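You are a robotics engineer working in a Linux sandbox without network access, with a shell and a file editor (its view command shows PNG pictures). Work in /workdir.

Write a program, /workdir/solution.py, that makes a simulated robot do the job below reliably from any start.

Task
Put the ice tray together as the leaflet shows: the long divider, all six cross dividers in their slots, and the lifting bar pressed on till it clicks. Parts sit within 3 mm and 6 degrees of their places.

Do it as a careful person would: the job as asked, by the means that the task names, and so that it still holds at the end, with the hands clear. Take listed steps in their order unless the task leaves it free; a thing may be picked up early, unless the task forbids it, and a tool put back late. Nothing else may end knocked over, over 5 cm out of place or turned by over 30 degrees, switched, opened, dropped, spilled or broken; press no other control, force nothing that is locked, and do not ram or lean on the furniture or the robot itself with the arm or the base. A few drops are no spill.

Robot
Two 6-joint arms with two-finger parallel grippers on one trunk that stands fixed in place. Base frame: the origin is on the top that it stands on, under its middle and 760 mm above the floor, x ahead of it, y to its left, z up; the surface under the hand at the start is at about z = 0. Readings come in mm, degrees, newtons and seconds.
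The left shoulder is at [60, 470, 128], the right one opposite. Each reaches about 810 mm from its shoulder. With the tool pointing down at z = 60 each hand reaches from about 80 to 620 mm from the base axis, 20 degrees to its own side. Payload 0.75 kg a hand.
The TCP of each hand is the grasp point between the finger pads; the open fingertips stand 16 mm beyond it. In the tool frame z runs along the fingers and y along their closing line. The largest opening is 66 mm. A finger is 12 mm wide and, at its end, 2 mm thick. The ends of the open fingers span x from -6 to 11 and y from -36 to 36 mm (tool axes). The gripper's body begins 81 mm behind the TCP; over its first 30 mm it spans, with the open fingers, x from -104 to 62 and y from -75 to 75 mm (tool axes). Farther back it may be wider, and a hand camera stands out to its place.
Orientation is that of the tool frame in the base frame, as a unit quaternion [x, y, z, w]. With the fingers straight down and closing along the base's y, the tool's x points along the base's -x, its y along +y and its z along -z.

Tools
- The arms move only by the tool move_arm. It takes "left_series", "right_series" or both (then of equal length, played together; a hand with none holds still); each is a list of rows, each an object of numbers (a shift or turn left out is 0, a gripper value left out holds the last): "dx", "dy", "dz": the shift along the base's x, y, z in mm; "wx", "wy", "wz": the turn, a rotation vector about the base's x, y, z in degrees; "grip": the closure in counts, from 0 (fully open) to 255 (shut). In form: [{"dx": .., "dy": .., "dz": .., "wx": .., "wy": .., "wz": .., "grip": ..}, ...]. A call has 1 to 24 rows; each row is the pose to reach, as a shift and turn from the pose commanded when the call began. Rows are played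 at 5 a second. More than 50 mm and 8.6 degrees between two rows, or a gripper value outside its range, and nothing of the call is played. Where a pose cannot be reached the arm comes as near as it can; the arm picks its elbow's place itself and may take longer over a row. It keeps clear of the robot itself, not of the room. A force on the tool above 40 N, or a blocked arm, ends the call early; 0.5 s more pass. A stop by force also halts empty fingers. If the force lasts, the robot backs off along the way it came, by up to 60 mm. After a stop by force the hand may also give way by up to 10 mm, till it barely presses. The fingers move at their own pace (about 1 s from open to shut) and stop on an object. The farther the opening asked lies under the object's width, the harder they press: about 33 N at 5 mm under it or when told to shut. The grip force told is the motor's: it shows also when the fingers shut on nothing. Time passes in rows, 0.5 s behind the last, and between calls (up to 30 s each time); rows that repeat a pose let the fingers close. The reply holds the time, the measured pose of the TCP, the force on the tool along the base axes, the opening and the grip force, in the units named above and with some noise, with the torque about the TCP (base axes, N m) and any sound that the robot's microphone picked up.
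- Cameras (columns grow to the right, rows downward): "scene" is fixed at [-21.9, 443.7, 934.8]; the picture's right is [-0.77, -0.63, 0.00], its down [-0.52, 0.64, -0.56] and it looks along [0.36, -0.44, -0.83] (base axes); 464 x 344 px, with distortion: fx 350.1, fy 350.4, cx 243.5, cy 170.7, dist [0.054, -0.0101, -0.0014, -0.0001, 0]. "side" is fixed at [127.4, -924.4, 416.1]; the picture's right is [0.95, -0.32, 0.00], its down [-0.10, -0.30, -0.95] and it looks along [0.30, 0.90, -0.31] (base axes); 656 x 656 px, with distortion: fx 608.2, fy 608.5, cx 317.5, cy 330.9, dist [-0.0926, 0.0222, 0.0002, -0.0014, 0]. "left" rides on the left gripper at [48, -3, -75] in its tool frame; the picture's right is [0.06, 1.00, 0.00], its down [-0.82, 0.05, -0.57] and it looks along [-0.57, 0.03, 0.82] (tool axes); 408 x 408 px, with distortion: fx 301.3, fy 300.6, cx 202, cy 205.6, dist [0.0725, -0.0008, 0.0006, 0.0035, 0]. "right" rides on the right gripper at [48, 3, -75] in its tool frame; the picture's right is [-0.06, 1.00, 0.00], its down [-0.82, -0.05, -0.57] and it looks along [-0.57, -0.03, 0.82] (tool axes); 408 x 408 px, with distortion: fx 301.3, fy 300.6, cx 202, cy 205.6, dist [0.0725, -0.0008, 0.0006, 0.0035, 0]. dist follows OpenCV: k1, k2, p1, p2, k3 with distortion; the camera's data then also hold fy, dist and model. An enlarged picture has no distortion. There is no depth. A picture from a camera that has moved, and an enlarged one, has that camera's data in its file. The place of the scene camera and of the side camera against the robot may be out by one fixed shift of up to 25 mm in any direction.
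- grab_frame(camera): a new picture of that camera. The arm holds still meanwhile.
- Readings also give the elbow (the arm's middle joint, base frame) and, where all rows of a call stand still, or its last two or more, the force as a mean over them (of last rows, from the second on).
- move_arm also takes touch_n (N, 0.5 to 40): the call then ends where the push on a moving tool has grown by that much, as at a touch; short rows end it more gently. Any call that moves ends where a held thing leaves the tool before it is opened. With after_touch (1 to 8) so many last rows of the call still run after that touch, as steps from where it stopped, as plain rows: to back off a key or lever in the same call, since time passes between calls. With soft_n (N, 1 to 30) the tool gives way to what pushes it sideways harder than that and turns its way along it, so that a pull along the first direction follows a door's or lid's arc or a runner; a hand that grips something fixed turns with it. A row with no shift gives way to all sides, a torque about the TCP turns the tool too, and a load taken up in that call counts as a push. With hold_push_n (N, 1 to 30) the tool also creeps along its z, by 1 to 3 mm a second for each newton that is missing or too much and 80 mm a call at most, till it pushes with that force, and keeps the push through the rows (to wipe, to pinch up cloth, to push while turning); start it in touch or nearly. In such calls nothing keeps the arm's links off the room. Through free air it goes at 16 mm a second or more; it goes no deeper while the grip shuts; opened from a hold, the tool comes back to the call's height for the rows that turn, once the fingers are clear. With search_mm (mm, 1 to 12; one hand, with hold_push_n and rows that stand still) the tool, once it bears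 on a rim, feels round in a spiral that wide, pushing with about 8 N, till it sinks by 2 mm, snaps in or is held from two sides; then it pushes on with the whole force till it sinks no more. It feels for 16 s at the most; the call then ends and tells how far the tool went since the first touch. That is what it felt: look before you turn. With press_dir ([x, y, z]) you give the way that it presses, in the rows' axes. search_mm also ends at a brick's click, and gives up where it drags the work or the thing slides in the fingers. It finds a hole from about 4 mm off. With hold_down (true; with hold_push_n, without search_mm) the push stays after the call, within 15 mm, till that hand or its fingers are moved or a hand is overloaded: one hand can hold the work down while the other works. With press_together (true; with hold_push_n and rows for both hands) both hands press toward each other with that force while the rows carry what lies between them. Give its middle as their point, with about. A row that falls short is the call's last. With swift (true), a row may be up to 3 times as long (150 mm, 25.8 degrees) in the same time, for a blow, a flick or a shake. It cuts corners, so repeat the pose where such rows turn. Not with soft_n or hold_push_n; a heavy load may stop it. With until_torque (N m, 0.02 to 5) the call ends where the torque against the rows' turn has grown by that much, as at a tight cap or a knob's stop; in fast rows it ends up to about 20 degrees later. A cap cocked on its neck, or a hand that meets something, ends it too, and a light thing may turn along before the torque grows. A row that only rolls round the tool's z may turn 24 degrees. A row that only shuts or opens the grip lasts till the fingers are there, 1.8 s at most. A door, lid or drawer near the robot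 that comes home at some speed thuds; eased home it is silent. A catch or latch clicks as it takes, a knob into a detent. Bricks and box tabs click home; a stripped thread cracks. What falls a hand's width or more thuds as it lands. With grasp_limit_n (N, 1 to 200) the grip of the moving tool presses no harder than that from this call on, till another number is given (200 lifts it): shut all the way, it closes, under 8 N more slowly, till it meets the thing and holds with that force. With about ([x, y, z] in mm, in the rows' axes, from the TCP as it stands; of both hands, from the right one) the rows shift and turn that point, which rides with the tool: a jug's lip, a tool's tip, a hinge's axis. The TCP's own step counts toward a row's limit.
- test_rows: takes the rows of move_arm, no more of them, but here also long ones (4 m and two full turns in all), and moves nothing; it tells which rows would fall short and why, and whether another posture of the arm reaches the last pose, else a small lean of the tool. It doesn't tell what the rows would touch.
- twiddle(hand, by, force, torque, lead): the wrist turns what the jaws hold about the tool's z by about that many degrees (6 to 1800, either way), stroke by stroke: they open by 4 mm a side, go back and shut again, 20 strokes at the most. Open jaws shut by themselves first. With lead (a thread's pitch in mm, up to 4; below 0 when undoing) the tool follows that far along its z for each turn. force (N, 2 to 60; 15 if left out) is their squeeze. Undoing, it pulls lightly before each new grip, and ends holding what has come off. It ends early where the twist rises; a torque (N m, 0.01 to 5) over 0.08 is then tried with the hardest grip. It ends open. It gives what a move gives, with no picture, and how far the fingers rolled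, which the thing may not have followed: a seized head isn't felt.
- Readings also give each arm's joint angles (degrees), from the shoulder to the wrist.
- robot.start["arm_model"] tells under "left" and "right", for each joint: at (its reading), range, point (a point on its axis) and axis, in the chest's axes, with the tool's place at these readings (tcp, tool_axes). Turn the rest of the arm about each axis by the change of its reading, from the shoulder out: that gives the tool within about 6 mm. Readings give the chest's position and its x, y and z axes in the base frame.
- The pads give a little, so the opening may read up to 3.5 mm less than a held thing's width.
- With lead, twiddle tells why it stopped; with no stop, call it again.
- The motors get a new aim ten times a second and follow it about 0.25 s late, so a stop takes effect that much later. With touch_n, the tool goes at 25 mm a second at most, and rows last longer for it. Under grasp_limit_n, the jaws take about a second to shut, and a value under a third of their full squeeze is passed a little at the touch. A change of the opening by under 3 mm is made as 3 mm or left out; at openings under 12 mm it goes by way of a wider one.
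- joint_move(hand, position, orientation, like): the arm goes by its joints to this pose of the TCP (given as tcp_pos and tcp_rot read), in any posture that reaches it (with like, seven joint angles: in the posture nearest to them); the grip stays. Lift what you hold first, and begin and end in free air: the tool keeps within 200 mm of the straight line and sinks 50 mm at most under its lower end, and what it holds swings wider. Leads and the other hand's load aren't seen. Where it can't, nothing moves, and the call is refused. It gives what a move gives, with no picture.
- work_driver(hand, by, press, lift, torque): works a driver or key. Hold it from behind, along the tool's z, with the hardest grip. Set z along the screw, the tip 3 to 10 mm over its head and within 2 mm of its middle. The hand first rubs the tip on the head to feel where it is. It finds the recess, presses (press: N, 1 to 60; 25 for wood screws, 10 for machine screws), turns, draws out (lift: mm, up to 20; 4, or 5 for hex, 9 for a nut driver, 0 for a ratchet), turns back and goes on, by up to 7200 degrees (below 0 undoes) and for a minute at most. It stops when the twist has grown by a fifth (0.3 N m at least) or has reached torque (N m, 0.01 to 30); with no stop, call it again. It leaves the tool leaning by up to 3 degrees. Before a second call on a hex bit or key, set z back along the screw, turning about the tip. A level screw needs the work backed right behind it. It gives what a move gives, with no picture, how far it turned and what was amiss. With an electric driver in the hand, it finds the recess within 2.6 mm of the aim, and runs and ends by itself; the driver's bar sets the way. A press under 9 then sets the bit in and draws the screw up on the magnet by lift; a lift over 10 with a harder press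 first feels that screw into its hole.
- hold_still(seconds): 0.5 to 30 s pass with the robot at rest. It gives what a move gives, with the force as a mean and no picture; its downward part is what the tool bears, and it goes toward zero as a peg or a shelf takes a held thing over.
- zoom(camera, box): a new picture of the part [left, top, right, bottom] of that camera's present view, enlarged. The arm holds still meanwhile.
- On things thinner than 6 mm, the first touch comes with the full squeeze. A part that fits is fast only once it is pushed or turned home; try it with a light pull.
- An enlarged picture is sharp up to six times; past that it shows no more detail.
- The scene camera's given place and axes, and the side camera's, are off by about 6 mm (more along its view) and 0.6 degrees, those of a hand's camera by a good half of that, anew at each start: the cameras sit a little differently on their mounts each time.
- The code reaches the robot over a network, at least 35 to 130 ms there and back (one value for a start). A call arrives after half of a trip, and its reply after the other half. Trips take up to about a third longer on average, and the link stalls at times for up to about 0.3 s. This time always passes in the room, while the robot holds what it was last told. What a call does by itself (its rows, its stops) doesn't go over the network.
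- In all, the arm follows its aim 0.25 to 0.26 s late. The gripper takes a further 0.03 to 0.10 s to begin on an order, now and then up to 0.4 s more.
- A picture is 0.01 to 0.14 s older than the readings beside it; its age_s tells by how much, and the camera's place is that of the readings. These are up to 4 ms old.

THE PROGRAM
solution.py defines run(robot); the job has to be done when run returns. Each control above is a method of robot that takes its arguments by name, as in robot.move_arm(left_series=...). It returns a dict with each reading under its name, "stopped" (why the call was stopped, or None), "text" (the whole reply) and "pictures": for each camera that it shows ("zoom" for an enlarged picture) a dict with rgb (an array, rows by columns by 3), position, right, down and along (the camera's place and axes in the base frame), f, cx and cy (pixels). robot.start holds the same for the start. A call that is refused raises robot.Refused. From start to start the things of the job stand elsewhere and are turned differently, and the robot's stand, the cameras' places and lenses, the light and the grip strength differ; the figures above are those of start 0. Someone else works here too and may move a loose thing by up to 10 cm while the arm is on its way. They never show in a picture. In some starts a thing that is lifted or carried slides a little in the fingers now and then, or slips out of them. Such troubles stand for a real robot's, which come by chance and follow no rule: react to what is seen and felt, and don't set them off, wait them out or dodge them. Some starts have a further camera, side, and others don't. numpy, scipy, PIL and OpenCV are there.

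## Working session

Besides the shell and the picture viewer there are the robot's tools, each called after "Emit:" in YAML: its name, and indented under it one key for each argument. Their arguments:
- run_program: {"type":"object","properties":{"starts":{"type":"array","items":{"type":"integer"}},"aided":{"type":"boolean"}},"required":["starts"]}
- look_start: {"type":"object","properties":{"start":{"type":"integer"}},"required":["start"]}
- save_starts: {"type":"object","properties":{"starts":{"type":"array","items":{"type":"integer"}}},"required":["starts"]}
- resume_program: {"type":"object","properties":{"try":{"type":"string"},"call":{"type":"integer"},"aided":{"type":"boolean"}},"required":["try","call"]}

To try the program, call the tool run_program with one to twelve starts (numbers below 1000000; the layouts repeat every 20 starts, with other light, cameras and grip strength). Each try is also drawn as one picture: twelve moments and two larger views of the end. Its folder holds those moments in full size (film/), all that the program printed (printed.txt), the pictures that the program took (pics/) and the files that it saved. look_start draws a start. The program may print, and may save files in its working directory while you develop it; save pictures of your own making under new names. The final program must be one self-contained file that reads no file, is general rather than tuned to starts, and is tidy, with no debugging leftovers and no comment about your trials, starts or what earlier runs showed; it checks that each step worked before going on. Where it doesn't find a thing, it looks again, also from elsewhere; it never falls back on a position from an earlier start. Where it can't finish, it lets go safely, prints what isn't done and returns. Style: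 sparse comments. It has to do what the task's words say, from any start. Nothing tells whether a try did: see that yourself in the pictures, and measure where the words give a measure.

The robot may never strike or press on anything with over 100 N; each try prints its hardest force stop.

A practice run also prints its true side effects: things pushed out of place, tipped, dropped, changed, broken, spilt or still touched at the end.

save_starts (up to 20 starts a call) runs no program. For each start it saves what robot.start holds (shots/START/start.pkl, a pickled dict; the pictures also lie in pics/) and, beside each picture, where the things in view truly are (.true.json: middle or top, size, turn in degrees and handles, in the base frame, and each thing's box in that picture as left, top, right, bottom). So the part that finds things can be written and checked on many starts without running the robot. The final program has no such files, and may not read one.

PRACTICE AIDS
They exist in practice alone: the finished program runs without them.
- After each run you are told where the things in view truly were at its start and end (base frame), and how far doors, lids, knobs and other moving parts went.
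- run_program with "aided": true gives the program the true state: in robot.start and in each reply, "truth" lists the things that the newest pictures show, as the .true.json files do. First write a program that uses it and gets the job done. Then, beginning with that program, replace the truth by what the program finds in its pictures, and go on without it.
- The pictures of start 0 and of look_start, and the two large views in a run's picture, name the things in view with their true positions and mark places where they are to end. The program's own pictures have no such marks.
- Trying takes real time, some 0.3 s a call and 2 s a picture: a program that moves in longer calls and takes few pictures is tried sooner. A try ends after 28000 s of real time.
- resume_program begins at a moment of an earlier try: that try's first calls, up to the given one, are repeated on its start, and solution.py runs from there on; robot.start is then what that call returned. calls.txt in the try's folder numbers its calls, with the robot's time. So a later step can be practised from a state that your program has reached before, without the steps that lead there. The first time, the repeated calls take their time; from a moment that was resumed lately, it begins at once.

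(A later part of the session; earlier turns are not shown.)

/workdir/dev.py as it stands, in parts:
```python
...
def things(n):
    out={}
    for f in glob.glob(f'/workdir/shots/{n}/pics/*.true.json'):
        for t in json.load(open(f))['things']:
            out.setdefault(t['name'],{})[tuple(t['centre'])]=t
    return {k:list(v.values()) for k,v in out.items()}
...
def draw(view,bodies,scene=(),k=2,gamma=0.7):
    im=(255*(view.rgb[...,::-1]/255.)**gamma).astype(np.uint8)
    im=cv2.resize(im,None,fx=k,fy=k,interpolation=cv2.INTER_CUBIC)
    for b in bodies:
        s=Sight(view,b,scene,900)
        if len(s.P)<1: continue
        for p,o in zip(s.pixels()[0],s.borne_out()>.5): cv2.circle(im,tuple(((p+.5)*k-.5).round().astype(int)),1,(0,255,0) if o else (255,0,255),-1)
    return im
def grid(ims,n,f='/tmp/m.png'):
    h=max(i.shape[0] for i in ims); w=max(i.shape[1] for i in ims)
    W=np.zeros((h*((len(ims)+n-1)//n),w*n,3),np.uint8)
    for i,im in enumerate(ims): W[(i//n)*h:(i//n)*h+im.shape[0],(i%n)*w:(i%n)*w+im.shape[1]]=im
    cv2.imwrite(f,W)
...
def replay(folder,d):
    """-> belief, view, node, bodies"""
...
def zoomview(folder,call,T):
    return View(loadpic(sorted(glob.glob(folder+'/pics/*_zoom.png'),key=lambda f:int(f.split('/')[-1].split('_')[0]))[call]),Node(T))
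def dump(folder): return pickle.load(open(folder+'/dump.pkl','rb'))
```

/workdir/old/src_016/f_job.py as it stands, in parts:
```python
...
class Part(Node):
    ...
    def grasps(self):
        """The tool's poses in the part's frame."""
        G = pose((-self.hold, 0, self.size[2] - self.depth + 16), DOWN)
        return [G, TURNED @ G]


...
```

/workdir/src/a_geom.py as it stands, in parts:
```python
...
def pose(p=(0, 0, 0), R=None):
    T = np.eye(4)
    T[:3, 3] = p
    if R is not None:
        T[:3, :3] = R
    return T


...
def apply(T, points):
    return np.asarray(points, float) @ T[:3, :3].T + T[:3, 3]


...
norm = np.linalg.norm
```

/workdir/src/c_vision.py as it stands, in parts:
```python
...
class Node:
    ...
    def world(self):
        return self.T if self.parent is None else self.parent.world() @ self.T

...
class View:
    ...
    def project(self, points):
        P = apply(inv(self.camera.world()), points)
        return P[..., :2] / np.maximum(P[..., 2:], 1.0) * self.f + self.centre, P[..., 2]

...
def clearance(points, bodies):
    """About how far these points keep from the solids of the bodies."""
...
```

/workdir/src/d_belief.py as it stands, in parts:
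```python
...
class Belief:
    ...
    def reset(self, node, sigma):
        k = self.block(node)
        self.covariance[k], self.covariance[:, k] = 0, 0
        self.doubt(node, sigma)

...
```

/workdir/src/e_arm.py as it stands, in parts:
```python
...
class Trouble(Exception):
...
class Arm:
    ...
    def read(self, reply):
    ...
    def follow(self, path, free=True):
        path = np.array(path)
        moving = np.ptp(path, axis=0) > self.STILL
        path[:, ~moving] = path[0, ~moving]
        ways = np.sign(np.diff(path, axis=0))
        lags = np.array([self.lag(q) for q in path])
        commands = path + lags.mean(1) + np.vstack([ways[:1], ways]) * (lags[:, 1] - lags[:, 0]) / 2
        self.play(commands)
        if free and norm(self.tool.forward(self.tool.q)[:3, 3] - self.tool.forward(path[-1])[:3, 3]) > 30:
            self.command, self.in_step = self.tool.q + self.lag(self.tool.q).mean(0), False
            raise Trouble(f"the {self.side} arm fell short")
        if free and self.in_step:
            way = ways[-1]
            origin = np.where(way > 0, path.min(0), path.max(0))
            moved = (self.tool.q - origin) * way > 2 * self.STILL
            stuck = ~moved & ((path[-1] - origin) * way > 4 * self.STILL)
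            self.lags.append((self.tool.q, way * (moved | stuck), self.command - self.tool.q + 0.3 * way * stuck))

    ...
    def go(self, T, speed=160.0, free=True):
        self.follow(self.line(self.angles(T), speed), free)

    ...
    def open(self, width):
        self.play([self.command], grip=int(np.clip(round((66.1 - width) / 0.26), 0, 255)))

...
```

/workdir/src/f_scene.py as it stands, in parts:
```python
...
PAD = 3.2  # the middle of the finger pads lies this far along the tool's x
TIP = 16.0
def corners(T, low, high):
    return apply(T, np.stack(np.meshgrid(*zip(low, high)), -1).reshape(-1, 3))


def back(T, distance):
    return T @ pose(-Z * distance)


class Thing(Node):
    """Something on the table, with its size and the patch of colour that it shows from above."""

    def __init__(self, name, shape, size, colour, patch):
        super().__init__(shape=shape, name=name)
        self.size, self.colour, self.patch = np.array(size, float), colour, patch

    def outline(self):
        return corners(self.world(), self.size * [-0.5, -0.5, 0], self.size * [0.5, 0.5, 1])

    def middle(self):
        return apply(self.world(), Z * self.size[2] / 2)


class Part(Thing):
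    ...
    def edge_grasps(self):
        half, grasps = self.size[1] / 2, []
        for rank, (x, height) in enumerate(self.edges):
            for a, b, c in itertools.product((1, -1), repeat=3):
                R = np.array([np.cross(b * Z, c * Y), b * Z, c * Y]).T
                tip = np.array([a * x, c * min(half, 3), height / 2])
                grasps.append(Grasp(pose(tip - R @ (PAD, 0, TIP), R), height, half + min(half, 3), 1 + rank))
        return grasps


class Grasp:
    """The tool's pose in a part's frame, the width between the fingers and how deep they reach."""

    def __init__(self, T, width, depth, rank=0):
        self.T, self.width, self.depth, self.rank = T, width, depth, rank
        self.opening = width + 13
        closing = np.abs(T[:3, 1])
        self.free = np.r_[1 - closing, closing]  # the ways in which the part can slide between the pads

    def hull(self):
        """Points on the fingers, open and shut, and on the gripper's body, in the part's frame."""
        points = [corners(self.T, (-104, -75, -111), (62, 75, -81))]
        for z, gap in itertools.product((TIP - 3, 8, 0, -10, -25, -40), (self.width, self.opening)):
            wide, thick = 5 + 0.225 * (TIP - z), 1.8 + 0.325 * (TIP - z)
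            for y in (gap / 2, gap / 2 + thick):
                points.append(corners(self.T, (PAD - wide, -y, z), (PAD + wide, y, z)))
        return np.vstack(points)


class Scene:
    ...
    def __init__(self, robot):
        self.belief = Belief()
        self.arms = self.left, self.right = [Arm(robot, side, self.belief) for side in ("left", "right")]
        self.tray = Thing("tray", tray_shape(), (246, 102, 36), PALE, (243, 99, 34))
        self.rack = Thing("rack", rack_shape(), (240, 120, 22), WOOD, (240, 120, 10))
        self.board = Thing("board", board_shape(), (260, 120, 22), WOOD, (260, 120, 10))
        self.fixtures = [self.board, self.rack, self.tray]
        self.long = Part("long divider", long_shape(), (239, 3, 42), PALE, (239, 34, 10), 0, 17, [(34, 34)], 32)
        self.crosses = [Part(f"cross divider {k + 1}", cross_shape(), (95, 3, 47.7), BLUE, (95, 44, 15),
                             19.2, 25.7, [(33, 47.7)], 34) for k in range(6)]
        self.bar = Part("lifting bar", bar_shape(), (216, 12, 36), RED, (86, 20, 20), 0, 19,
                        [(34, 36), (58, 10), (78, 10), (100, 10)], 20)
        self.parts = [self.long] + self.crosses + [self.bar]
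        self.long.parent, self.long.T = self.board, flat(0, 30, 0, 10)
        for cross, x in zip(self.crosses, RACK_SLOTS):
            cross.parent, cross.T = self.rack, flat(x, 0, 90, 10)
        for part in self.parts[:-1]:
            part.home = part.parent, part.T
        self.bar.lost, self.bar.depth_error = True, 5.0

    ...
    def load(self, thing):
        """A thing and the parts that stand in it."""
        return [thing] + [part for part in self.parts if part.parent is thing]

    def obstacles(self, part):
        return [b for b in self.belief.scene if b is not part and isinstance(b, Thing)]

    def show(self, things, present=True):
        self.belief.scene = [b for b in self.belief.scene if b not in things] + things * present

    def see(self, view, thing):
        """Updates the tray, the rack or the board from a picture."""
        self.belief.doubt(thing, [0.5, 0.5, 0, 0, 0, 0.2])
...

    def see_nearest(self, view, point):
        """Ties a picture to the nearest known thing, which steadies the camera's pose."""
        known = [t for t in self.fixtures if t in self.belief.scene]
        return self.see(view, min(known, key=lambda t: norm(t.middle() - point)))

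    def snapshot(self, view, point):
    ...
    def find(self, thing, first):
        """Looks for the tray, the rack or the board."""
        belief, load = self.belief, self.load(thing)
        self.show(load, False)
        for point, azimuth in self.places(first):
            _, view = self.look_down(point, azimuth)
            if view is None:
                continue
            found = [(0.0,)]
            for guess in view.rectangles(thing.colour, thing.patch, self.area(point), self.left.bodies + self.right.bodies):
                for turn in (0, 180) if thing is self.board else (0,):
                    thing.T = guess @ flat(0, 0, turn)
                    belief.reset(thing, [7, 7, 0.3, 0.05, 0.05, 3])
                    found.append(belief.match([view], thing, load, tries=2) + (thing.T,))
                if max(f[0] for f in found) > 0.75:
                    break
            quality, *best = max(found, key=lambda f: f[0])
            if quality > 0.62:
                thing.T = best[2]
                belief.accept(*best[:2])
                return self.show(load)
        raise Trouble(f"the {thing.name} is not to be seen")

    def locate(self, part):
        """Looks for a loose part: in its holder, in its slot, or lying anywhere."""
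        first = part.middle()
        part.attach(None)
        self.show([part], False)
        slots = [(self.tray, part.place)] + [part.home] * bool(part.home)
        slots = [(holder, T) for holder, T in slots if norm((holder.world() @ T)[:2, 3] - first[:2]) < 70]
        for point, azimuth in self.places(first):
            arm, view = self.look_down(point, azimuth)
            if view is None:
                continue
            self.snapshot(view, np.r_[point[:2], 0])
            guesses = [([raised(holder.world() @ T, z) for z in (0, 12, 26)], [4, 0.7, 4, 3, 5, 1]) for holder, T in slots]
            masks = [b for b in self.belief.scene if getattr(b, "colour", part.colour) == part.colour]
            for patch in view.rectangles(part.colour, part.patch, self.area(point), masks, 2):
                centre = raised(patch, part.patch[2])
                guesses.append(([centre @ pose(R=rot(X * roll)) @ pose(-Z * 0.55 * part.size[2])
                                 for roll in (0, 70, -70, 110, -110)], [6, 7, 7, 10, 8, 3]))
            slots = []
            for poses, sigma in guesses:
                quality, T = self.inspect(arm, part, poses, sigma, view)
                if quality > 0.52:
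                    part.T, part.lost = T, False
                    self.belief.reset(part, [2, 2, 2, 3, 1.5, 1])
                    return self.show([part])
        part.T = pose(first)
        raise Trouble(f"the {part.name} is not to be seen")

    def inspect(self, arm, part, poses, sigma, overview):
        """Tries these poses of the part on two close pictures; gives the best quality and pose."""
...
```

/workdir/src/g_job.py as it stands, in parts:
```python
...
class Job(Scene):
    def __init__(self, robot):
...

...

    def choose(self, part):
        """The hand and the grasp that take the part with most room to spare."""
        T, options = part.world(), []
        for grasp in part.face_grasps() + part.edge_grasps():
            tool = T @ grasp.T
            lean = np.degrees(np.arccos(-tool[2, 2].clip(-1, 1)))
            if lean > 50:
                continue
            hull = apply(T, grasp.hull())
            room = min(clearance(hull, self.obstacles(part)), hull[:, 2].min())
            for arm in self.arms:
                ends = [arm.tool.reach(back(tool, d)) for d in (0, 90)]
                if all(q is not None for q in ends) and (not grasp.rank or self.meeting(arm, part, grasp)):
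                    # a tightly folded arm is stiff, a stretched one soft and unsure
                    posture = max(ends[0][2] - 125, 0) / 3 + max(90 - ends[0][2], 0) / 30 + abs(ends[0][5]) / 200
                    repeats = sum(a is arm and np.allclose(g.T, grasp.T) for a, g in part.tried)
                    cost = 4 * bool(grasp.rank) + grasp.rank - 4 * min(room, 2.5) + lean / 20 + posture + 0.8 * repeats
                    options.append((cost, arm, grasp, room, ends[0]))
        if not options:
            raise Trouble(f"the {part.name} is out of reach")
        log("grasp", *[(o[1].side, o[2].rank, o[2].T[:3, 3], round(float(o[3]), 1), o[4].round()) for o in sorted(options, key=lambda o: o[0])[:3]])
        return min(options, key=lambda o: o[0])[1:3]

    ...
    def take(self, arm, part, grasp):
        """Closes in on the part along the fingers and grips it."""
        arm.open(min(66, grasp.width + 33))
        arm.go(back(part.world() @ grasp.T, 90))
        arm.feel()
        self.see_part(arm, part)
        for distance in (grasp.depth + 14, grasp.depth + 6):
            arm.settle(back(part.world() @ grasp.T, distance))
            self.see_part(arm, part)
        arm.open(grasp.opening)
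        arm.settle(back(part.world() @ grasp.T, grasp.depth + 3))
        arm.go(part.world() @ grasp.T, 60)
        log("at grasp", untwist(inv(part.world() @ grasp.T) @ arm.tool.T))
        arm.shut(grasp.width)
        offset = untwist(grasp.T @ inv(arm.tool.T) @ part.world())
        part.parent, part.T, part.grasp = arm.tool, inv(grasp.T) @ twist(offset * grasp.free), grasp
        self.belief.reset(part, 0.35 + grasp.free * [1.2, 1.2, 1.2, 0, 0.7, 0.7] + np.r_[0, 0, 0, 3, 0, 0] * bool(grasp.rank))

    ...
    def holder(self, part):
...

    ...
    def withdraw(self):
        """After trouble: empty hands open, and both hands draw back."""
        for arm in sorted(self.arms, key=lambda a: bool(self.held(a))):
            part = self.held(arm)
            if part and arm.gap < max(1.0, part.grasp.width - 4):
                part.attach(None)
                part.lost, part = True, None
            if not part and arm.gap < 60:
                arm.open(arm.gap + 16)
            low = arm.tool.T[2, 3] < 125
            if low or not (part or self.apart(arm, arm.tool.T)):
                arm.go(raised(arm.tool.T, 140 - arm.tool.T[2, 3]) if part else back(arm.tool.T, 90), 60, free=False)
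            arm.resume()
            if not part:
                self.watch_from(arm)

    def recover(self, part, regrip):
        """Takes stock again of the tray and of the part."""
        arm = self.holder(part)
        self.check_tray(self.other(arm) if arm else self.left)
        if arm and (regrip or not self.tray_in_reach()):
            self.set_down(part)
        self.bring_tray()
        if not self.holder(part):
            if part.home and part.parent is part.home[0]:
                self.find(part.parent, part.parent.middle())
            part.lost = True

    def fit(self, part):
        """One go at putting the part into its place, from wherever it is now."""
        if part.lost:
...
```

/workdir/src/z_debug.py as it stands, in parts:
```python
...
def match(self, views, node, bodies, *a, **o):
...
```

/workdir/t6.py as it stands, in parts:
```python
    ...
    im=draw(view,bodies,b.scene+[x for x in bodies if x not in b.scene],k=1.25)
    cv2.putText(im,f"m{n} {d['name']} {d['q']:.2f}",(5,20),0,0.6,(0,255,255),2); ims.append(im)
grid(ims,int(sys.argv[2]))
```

```bash
cd /workdir; grep -h "inspect" runs/02[0-2]_start*/log.txt | sed 's/np.float64//g; s/array//g' | cut -c12-130 | head -40; grep -B6 -m1 "inspect.*0.51.*0.37" runs/023_start46/log.txt | cut -c1-100; cat > t7.py <<'E'
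import sys
exec(open('dev.py').read())
folder='runs/'+sys.argv[1]; D={d['n']:d for d in dump(folder)}
ims=[]
for n in map(int,sys.argv[2:]):
    d=D[n]; b,view,node,bodies=replay(folder,d)
    node.T=d['found']
    for call,T in d['views']:
        v=zoomview(folder,call,T); im=draw(v,bodies,b.scene+[x for x in bodies if x not in b.scene],k=2)
        c=(v.project(apply(node.T,[[0,0,18]]))[0][0]*2).astype(int); c=np.clip(c,255,816-255)
        im=im[c[1]-255:c[1]+255,c[0]-255:c[0]+255].copy()
        cv2.putText(im,f"m{n} {d['name']} {d['q']:.2f}",(5,20),0,0.6,(0,255,255),2); ims.append(im)
grid(ims,3)
E
```

```text
 inspect [(0.7), (0.43), (0.46), (0.46), (0.36)] (([ 274.1, -291.6,   15.7]), ([-0.1,  0. , 10. ]))
 inspect [(0.49), (0.84), (0.55), (0.82), (0.44)] (([ 215.1, -357.6,    6.4]), ([ 9.5, -0. ,  3.1]))
 inspect [(0.56), (0.88), (0.53), (0.84), (0.46)] (([ 215.2, -356.9,    6. ]), ([ 9.5, -0. ,  3.1]))
 inspect [(0.57), (0.89), (0.55), (0.86), (0.44)] (([ 215.4, -356.4,    5.9]), ([ 9.5, -0. ,  3.1]))
 inspect [(0.6), (0.85), (0.54), (0.82), (0.44)] (([ 215.4, -356.1,    5.8]), ([ 9.5, -0. ,  3. ]))
 inspect [(0.58), (0.86), (0.51), (0.83), (0.44)] (([ 215.6, -355.8,    5.9]), ([9.5, 0. , 3. ]))
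 inspect [(0.45), (0.44), (0.73), (0.37), (0.78)] (([ 233.7, -280.7,   15.2]), ([-9.1,  3.6, -1.8]))
 inspect [(0.53), (0.91), (0.47), (0.87), (0.46)] (([ 215.1, -365. ,    6.9]), ([9.6, 0.4, 2.8]))
 inspect [(0.46), (0.69), (0.5), (0.74), (0.24)] (([ 297.4, -330.2,   18.6]), ([ 9.4,  0.6, -3.4]))
 inspect [(0.6), (0.9), (0.75), (0.9), (0.66)] (([ 283.3, -350.9,   16.2]), ([10. , -0.1, -0.1]))
 inspect [(0.43), (0.4), (0.84), (0.34), (0.84)] (([ 271. , -379.5,   15.2]), ([-10. ,  -0.6,   0.2]))
 inspect [(0.51), (0.75), (0.53), (0.87), (0.39)] (([ 363.8, -364.1,   19.6]), ([ 9.2,  0. , -4. ]))
 inspect [(0.51), (0.64), (0.81), (0.61), (0.8)] (([ 319.6, -298. ,   16.1]), ([-10. ,   0.6,   0.3]))
 inspect [(0.4), (0.39), (0.76), (0.28), (0.83)] (([ 245.2, -291.4,   19.1]), ([-9.4,  0. , -3.5]))
 inspect [(0.46), (0.51), (0.82), (0.36), (0.89)] (([ 204. , -372.9,   19.8]), ([-9.3,  0.1, -3.6]))
 inspect [(0.49), (0.71), (0.43), (0.59), (0.37)] (([ 215.7, -356.7,    6.1]), ([ 9.3, -0. ,  3.7]))
 inspect [(0.57), (0.93), (0.48), (0.87), (0.48)] (([ 216.3, -365.4,    5.7]), ([9.4, 0.3, 3.3]))
 inspect [(0.78), (0.7), (0.64)] (([ 334.2, -299.1,    9.4]), ([-0.2,  0. , 10. ]))
 inspect [(0.64), (0.37), (0.45), (0.42), (0.31)] (([ 271.8, -299.6,   15.3]), ([-0. , -0.1, 10. ]))
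 inspect [(0.74), (0.4), (0.38), (0.43), (0.37)] (([ 281.8, -311.7,   14.7]), ([-0.1, -0. , 10. ]))
 inspect [(0.57), (0.41), (0.43), (0.41), (0.25)] (([ 273.1, -260.4,   15. ]), ([-0.3,  0.2, 10. ]))
 inspect [(0.76), (0.46), (0.45), (0.48), (0.37)] (([ 278.5, -294.8,   14.9]), ([-0., -0., 10.]))
 inspect [(0.55), (0.49), (0.41), (0.34), (0.28)] (([ 265.5, -320.1,   15.2]), ([-0.2,  0.1, 10. ]))
 inspect [(0.45), (0.76), (0.48), (0.78), (0.24)] (([ 297.4, -329.7,   19.4]), ([ 9.3,  0.7, -3.6]))
 inspect [(0.4), (0.36), (0.74), (0.31), (0.78)] (([ 238.8, -291. ,   16.4]), ([-9.6,  0.1, -2.7]))
[478 754.3] m292 R board    q=0.82 d=[-0.3 -4.2 -1.9  0.2 -0.  -0.1] s=[3.5 2.8 2.3 0.4 0.5 0.5] t=0
[478 754.3] m293 F lifting  q=0.51 d=[-2.   4.8 13.  -0.6  0.5 -0.3] s=[ 6.  7.  7. 10.  8.  3.] t=1
[478 754.3] m294 F lifting  q=0.37 d=[ -1.8  -0.7   8.2 -60.   -0.1   2.1] s=[ 6.  7.  7. 10.  8.  3
[478 754.3] m295 F lifting  q=0.41 d=[-0.6  2.8 11.1 43.2 -2.2 -0.3] s=[ 6.  7.  7. 10.  8.  3.] t=0
[478 754.3] m296 F lifting  q=0.43 d=[-0.8 15.5 -5.9 24.2 -1.3 -0.5] s=[ 6.  7.  7. 10.  8.  3.] t=0
[478 754.3] m297 F lifting  q=0.25 d=[ -5.8 -25.3  -3.8 -19.2   8.6  -6.7] s=[ 6.  7.  7. 10.  8.  3
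[478 754.3] inspect [np.float64(0.51), np.float64(0.37), np.float64(0.41), np.float64(0.43), np.floa
```

```bash
cd /workdir; python3 t7.py 023_start46 293; cp /tmp/m.png /tmp/a.png; n=$(grep -B5 -m1 "inspect" runs/022_start48/log.txt | head -1 | sed 's/.* m\([0-9]*\) F.*/\1/'); python3 t7.py 022_start48 $n;  python3 -c "
import cv2,numpy as np
cv2.imwrite('/tmp/m.png',np.vstack([cv2.imread('/tmp/a.png'),cv2.imread('/tmp/m.png')]))"
```

```text
(no output)
```

View /tmp/m.png

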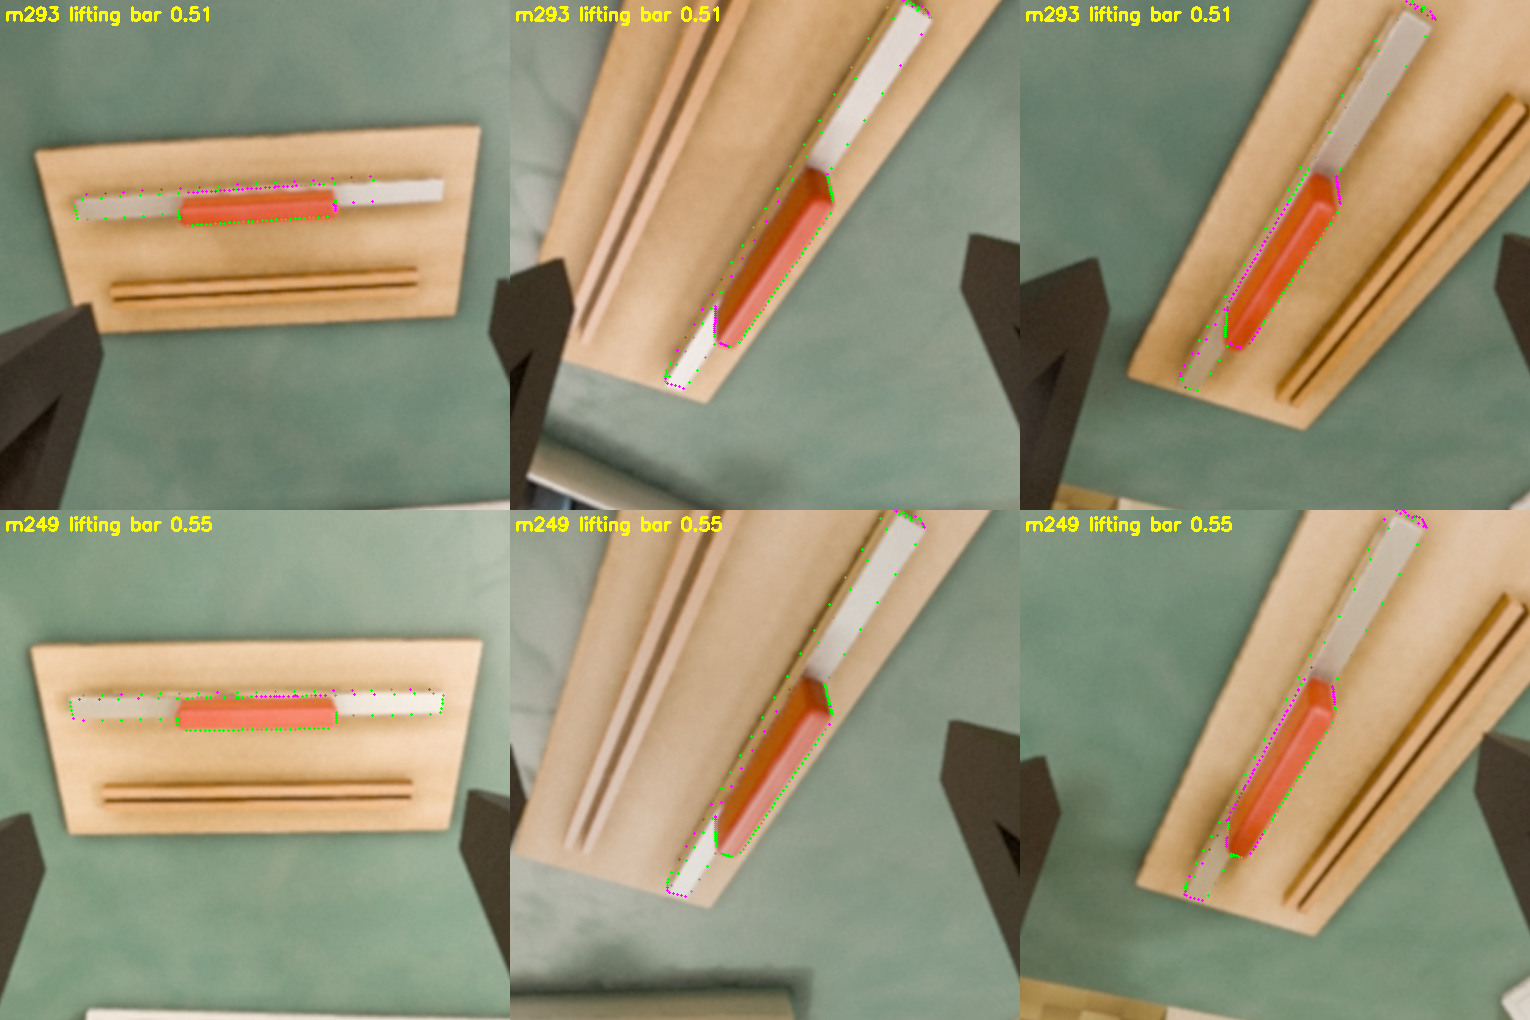

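```bash
cd /workdir; cat > t8.py <<'E'
import sys
exec(open('dev.py').read())
for folder in sorted(glob.glob('runs/02[23]_start*')):
    D=[d for d in dump(folder) if len(d['views'])>1]
    groups={}
    for d in D: groups.setdefault(tuple(c for c,_ in d['views']),[]).append(d)
    out=[]
    for g in groups.values():
        d=max(g,key=lambda d:d['q']); b,view,node,bodies=replay(folder,d); node.T=d['found']
        b.reset(node,[1,1,1,.7,.7,.7])
        qs=[b.match([zoomview(folder,c,T)],node,bodies,tries=1)[0] for c,T in d['views']]
        out.append(f"{d['name'][:4]} {d['q']:.2f}>{np.mean(qs):.2f}")
    print(folder[5:],' | '.join(out))
E
python3 t8.py
```

```text
022_start43 lift 0.93>0.95
022_start44 long 0.78>0.88 | lift 0.64>0.65
022_start45 lift 0.74>0.71
022_start46 lift 0.57>0.59
022_start47 lift 0.76>0.81
022_start48 lift 0.55>0.59
022_start49 lift 0.78>0.81
022_start58 lift 0.78>0.86
023_start44 long 0.33>0.36 | long 0.74>0.90 | long 0.30>0.35 | long 0.86>0.96 | long 0.30>0.33 | long 0.69>0.71 | long 0.02>0.02 | long 0.87>0.90 | cros 0.10>0.06 | cros 0.81>0.89 | cros 0.09>0.14 | cros 0.76>0.85 | cros 0.10>0.09 | cros 0.82>0.93 | cros 0.08>0.17 | cros 0.87>0.90 | lift 0.04>0.03 | lift 0.07>0.06 | lift 0.69>0.89 | lift 0.58>0.79 | lift 0.69>0.85 | lift 0.60>0.81 | lift 0.73>0.83
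023_start45 long 0.60>0.68 | cros 0.06>0.05 | cros 0.06>0.06 | cros 0.91>0.95 | cros 0.26>0.77 | cros 0.78>0.94 | lift 0.61>0.72 | lift 0.89>0.91
023_start46 long 0.69>0.83 | cros 0.12>0.17 | cros 0.74>0.85 | cros 0.94>0.63 | lift 0.51>0.60 | lift 0.49>0.64 | lift 0.55>0.58 | lift 0.72>0.49
023_start47 long 0.85>0.61 | cros 0.82>0.64 | cros 0.79>0.78 | lift 0.70>0.80 | lift 0.90>0.91
```

```bash
cd /workdir; for f in runs/02[0-2]_start*/log.txt; do awk '/> press/{p=1} /> release/{p=0} /FORCE/&&!p{print FILENAME, $0}' $f; done | cut -c6-120 | head -20; grep -h "press [0-9].*snap" runs/02*/log.txt | cut -c12-70 | tr '\n' ';'
python3 - <<'E'
def sub(f,a,b):
    s=open(f).read(); assert s.count(a)==1,(f,a,s.count(a)); open(f,'w').write(s.replace(a,b))
f='src/e_arm.py'
sub(f,"""        if free and self.in_step:
""","""        if free and norm(self.force) > 24:
            raise Trouble(f"the {self.side} hand met something")
        if free and self.in_step and norm(self.force) < 15:
""")
f='src/f_scene.py'
sub(f,"""                grasps.append(Grasp(pose(tip - R @ (PAD, 0, TIP), R), height, half + min(half, 3), 1 + rank))
""","""                G = pose(tip - R @ (PAD, 0, TIP), R)
                grasps += [Grasp(G, height, half + min(half, 3), rank + 1), Grasp(G, height, half + min(half, 3), rank + 4, 7)]
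""")
sub(f,"""    def __init__(self, T, width, depth, rank=0):
        self.T, self.width, self.depth, self.rank = T, width, depth, rank
        self.opening = width + 13
""","""    def __init__(self, T, width, depth, rank=0, play=13):
        self.T, self.width, self.depth, self.rank, self.opening = T, width, depth, rank, width + play
""")
sub(f,'''    def hull(self):
        """Points on the fingers, open and shut, and on the gripper's body, in the part's frame."""
        points = [corners(self.T, (-104, -75, -111), (62, 75, -81))]
        for z, gap in itertools.product((TIP - 3, 8, 0, -10, -25, -40), (self.width, self.opening)):
            wide, thick = 5 + 0.225 * (TIP - z), 1.8 + 0.325 * (TIP - z)
            for y in (gap / 2, gap / 2 + thick):
                points.append(corners(self.T, (PAD - wide, -y, z), (PAD + wide, y, z)))
        return np.vstack(points)
''','')
sub(f,'''class Thing(Node):''','''def hull(tool, *gaps):
    """Points on the gripper's body and on its fingers at these openings."""
    points = [corners(tool, (-104, -75, -111), (62, 75, -81))]
    for z, gap in itertools.product((TIP - 3, 8, 0, -10, -25, -40), gaps):
        wide, thick = 5 + 0.225 * (TIP - z), 1.8 + 0.325 * (TIP - z)
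        for y in (gap / 2, gap / 2 + thick):
            points.append(corners(tool, (PAD - wide, -y, z), (PAD + wide, y, z)))
    return np.vstack(points)


class Thing(Node):''')
sub(f,"(239, 34, 10), 0, 17, [(34, 34)], 32)","(239, 34, 10), 0, 17,\n                         [(34, 34), (68, 34), (99, 34), (115, 42)], 32)")
sub(f,"""        belief, load = self.belief, self.load(thing)
""","""        belief, load, last = self.belief, self.load(thing), thing.T
""")
sub(f,"""        raise Trouble(f"the {thing.name} is not to be seen")
""","""        thing.T = last
        raise Trouble(f"the {thing.name} is not to be seen")
""")
sub(f,"""            slots = []
            for poses, sigma in guesses:
                quality, T = self.inspect(arm, part, poses, sigma, view)
                if quality > 0.52:
                    part.T, part.lost = T, False
                    self.belief.reset(part, [2, 2, 2, 3, 1.5, 1])
                    return self.show([part])
""","""            slots, found = [], [(0.0, None)]
            for poses, sigma in guesses:
                if found[-1][0] < 0.6:
                    found.append(self.inspect(arm, part, poses, sigma, view))
            quality, T = max(found, key=lambda f: f[0])
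            if quality > 0.43:
                part.T, part.lost = T, False
                self.belief.reset(part, [2, 2, 2, 3, 1.5, 1])
                return self.show([part])
""")
sub(f,"""        return self.see(view, min(known, key=lambda t: norm(t.middle() - point)))
""","""        return known and self.see(view, min(known, key=lambda t: norm(t.middle() - point)))
""")
f='src/g_job.py'
sub(f,"""            hull = apply(T, grasp.hull())
            room = min(clearance(hull, self.obstacles(part)), hull[:, 2].min())
""","""            room = self.leeway(part, tool, grasp.width, grasp.opening)
""")
sub(f,"""    def choose(self, part):""","""    def leeway(self, part, tool, *gaps):
        \"\"\"How far a hand that reaches for the part keeps from the table and the other things.\"\"\"
        points = hull(tool, *gaps)
        return min(clearance(points, self.obstacles(part)), points[:, 2].min())

    def choose(self, part):""")
sub(f,"""            if lean > 50:
                continue
            room = self.leeway(part, tool, grasp.width, grasp.opening)
            for arm in self.arms:
""","""            room = self.leeway(part, tool, grasp.width, grasp.opening) if lean < 50 else -np.inf
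            for arm in self.arms if room > -3 else ():
""")
sub(f,"""        arm.open(min(66, grasp.width + 33))
        arm.go(back(part.world() @ grasp.T, 90))
""","""        wide = min(66, grasp.width + 33)  # wide-open fingers leave the camera a better view
        roomy = self.leeway(part, back(part.world() @ grasp.T, grasp.depth + 6), wide) > 6
        arm.open(wide if roomy else grasp.opening)
        arm.go(back(part.world() @ grasp.T, 90))
""")
sub(f,"if not part and arm.gap < 60:","if not part and arm.gap < 65:")
sub(f,"""        if not self.holder(part):
            if part.home and part.parent is part.home[0]:
                self.find(part.parent, part.parent.middle())
            part.lost = True
""","""        if not self.holder(part):
            part.lost, stand = True, self.rack if part in self.crosses else self.board
            try:
                self.find(stand, stand.middle())
            except Trouble as trouble:
                print(f"Going on: {trouble}.")
""")
E
sed -n '/def recover/,/def fit/p' src/g_job.py; sed -n '/def locate/,/def inspect/p' src/f_scene.py
```

```text
021_start49/log.txt [370 591.2] FORCE left [ 2.2 -1.4 17.5] [251.8 -29.5  67.8]
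021_start58/log.txt [401 602.2] FORCE left [ 0.1 -5.2 17.3] [262.5 -17.4  65.8]
021_start58/log.txt [432 655.3] FORCE left [-0.8  2.9 18.1] [265.7 -15.7  68.1]
021_start58/log.txt [457 699.5] FORCE left [-0.2 -3.9 17.5] [264.2 -14.2  64.6]
021_start61/log.txt [329 478.2] FORCE right [-6.3 -1.4 16.9] [ 228.2 -315.    25.3]
022_start44/log.txt [393 601.7] FORCE right [ 1.4 -1.7 19.4] [238.1  39.4  63.2]
 press 30 [ 0.2 -5.1 25. ] 1.9 snap; press 30 [-1.8  4.5 22. ] 1.7 snap; press 40 [-1.3  4.7 21.8] 2.2 snap; press 15 [-0.9  4.7 26.5] 1.5 snap; press 20 [-0.5  4.6 28.3] 1.5 snap; press 20 [-1.   6.  28.5] 3.4 snap; press 35 [-0.7  2.6 26.6] 1.8 snap; press 25 [-1.1  5.6 27.9] 1.8 snap; press 10 [-3.4  0.6 22.1] 1.2 snap; press 50 [-3.1  6.6 27.5] 3.1 snap; press 25 [-0.9  4.3 24.4] 2.8 snap; press 30 [-1.1  5.2 29.2] 2.0 snap; press 20 [-0.7 -5.6 28.5] 2.3 snap; press 15 [-0.4 -5.7 22.9] 1.7 snap; press 45 [-1.6 -2.5 23.3] 2.9 snap; press 25 [-1.4 -5.2 26.9] 2.1 snap; press 15 [-1.2 -4.4 18.2] 1.4 snap; press 45 [-1.9  3.8 26.6] 2.5 snap; press 45 [-1.1  3.3 25. ] 2.5 snap; press 30 [-2.9  6.7 28.4] 4.0 snap; press 45 [-1.8 -4.6 26.6] 2.3 snap; press 20 [-1.2  5.6 27.3] 1.5 snap;    def recover(self, part, regrip):
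        """Takes stock again of the tray and of the part."""
        arm = self.holder(part)
        self.check_tray(self.other(arm) if arm else self.left)
        if arm and (regrip or not self.tray_in_reach()):
            self.set_down(part)
        self.bring_tray()
        if not self.holder(part):
            part.lost, stand = True, self.rack if part in self.crosses else self.board
            try:
                self.find(stand, stand.middle())
            except Trouble as trouble:
                print(f"Going on: {trouble}.")

    def fit(self, part):
    def locate(self, part):
        """Looks for a loose part: in its holder, in its slot, or lying anywhere."""
        first = part.middle()
        part.attach(None)
        self.show([part], False)
        slots = [(self.tray, part.place)] + [part.home] * bool(part.home)
        slots = [(holder, T) for holder, T in slots if norm((holder.world() @ T)[:2, 3] - first[:2]) < 70]
        for point, azimuth in self.places(first):
            arm, view = self.look_down(point, azimuth)
            if view is None:
                continue
            self.snapshot(view, np.r_[point[:2], 0])
            guesses = [([raised(holder.world() @ T, z) for z in (0, 12, 26)], [4, 0.7, 4, 3, 5, 1]) for holder, T in slots]
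            masks = [b for b in self.belief.scene if getattr(b, "colour", part.colour) == part.colour]
            for patch in view.rectangles(part.colour, part.patch, self.area(point), masks, 2):
                centre = raised(patch, part.patch[2])
                guesses.append(([centre @ pose(R=rot(X * roll)) @ pose(-Z * 0.55 * part.size[2])
                                 for roll in (0, 70, -70, 110, -110)], [6, 7, 7, 10, 8, 3]))
            slots, found = [], [(0.0, None)]
            for poses, sigma in guesses:
                if found[-1][0] < 0.6:
                    found.append(self.inspect(arm, part, poses, sigma, view))
            quality, T = max(found, key=lambda f: f[0])
            if quality > 0.43:
                part.T, part.lost = T, False
                self.belief.reset(part, [2, 2, 2, 3, 1.5, 1])
                return self.show([part])
        part.T = pose(first)
        raise Trouble(f"the {part.name} is not to be seen")

    def inspect(self, arm, part, poses, sigma, overview):
```

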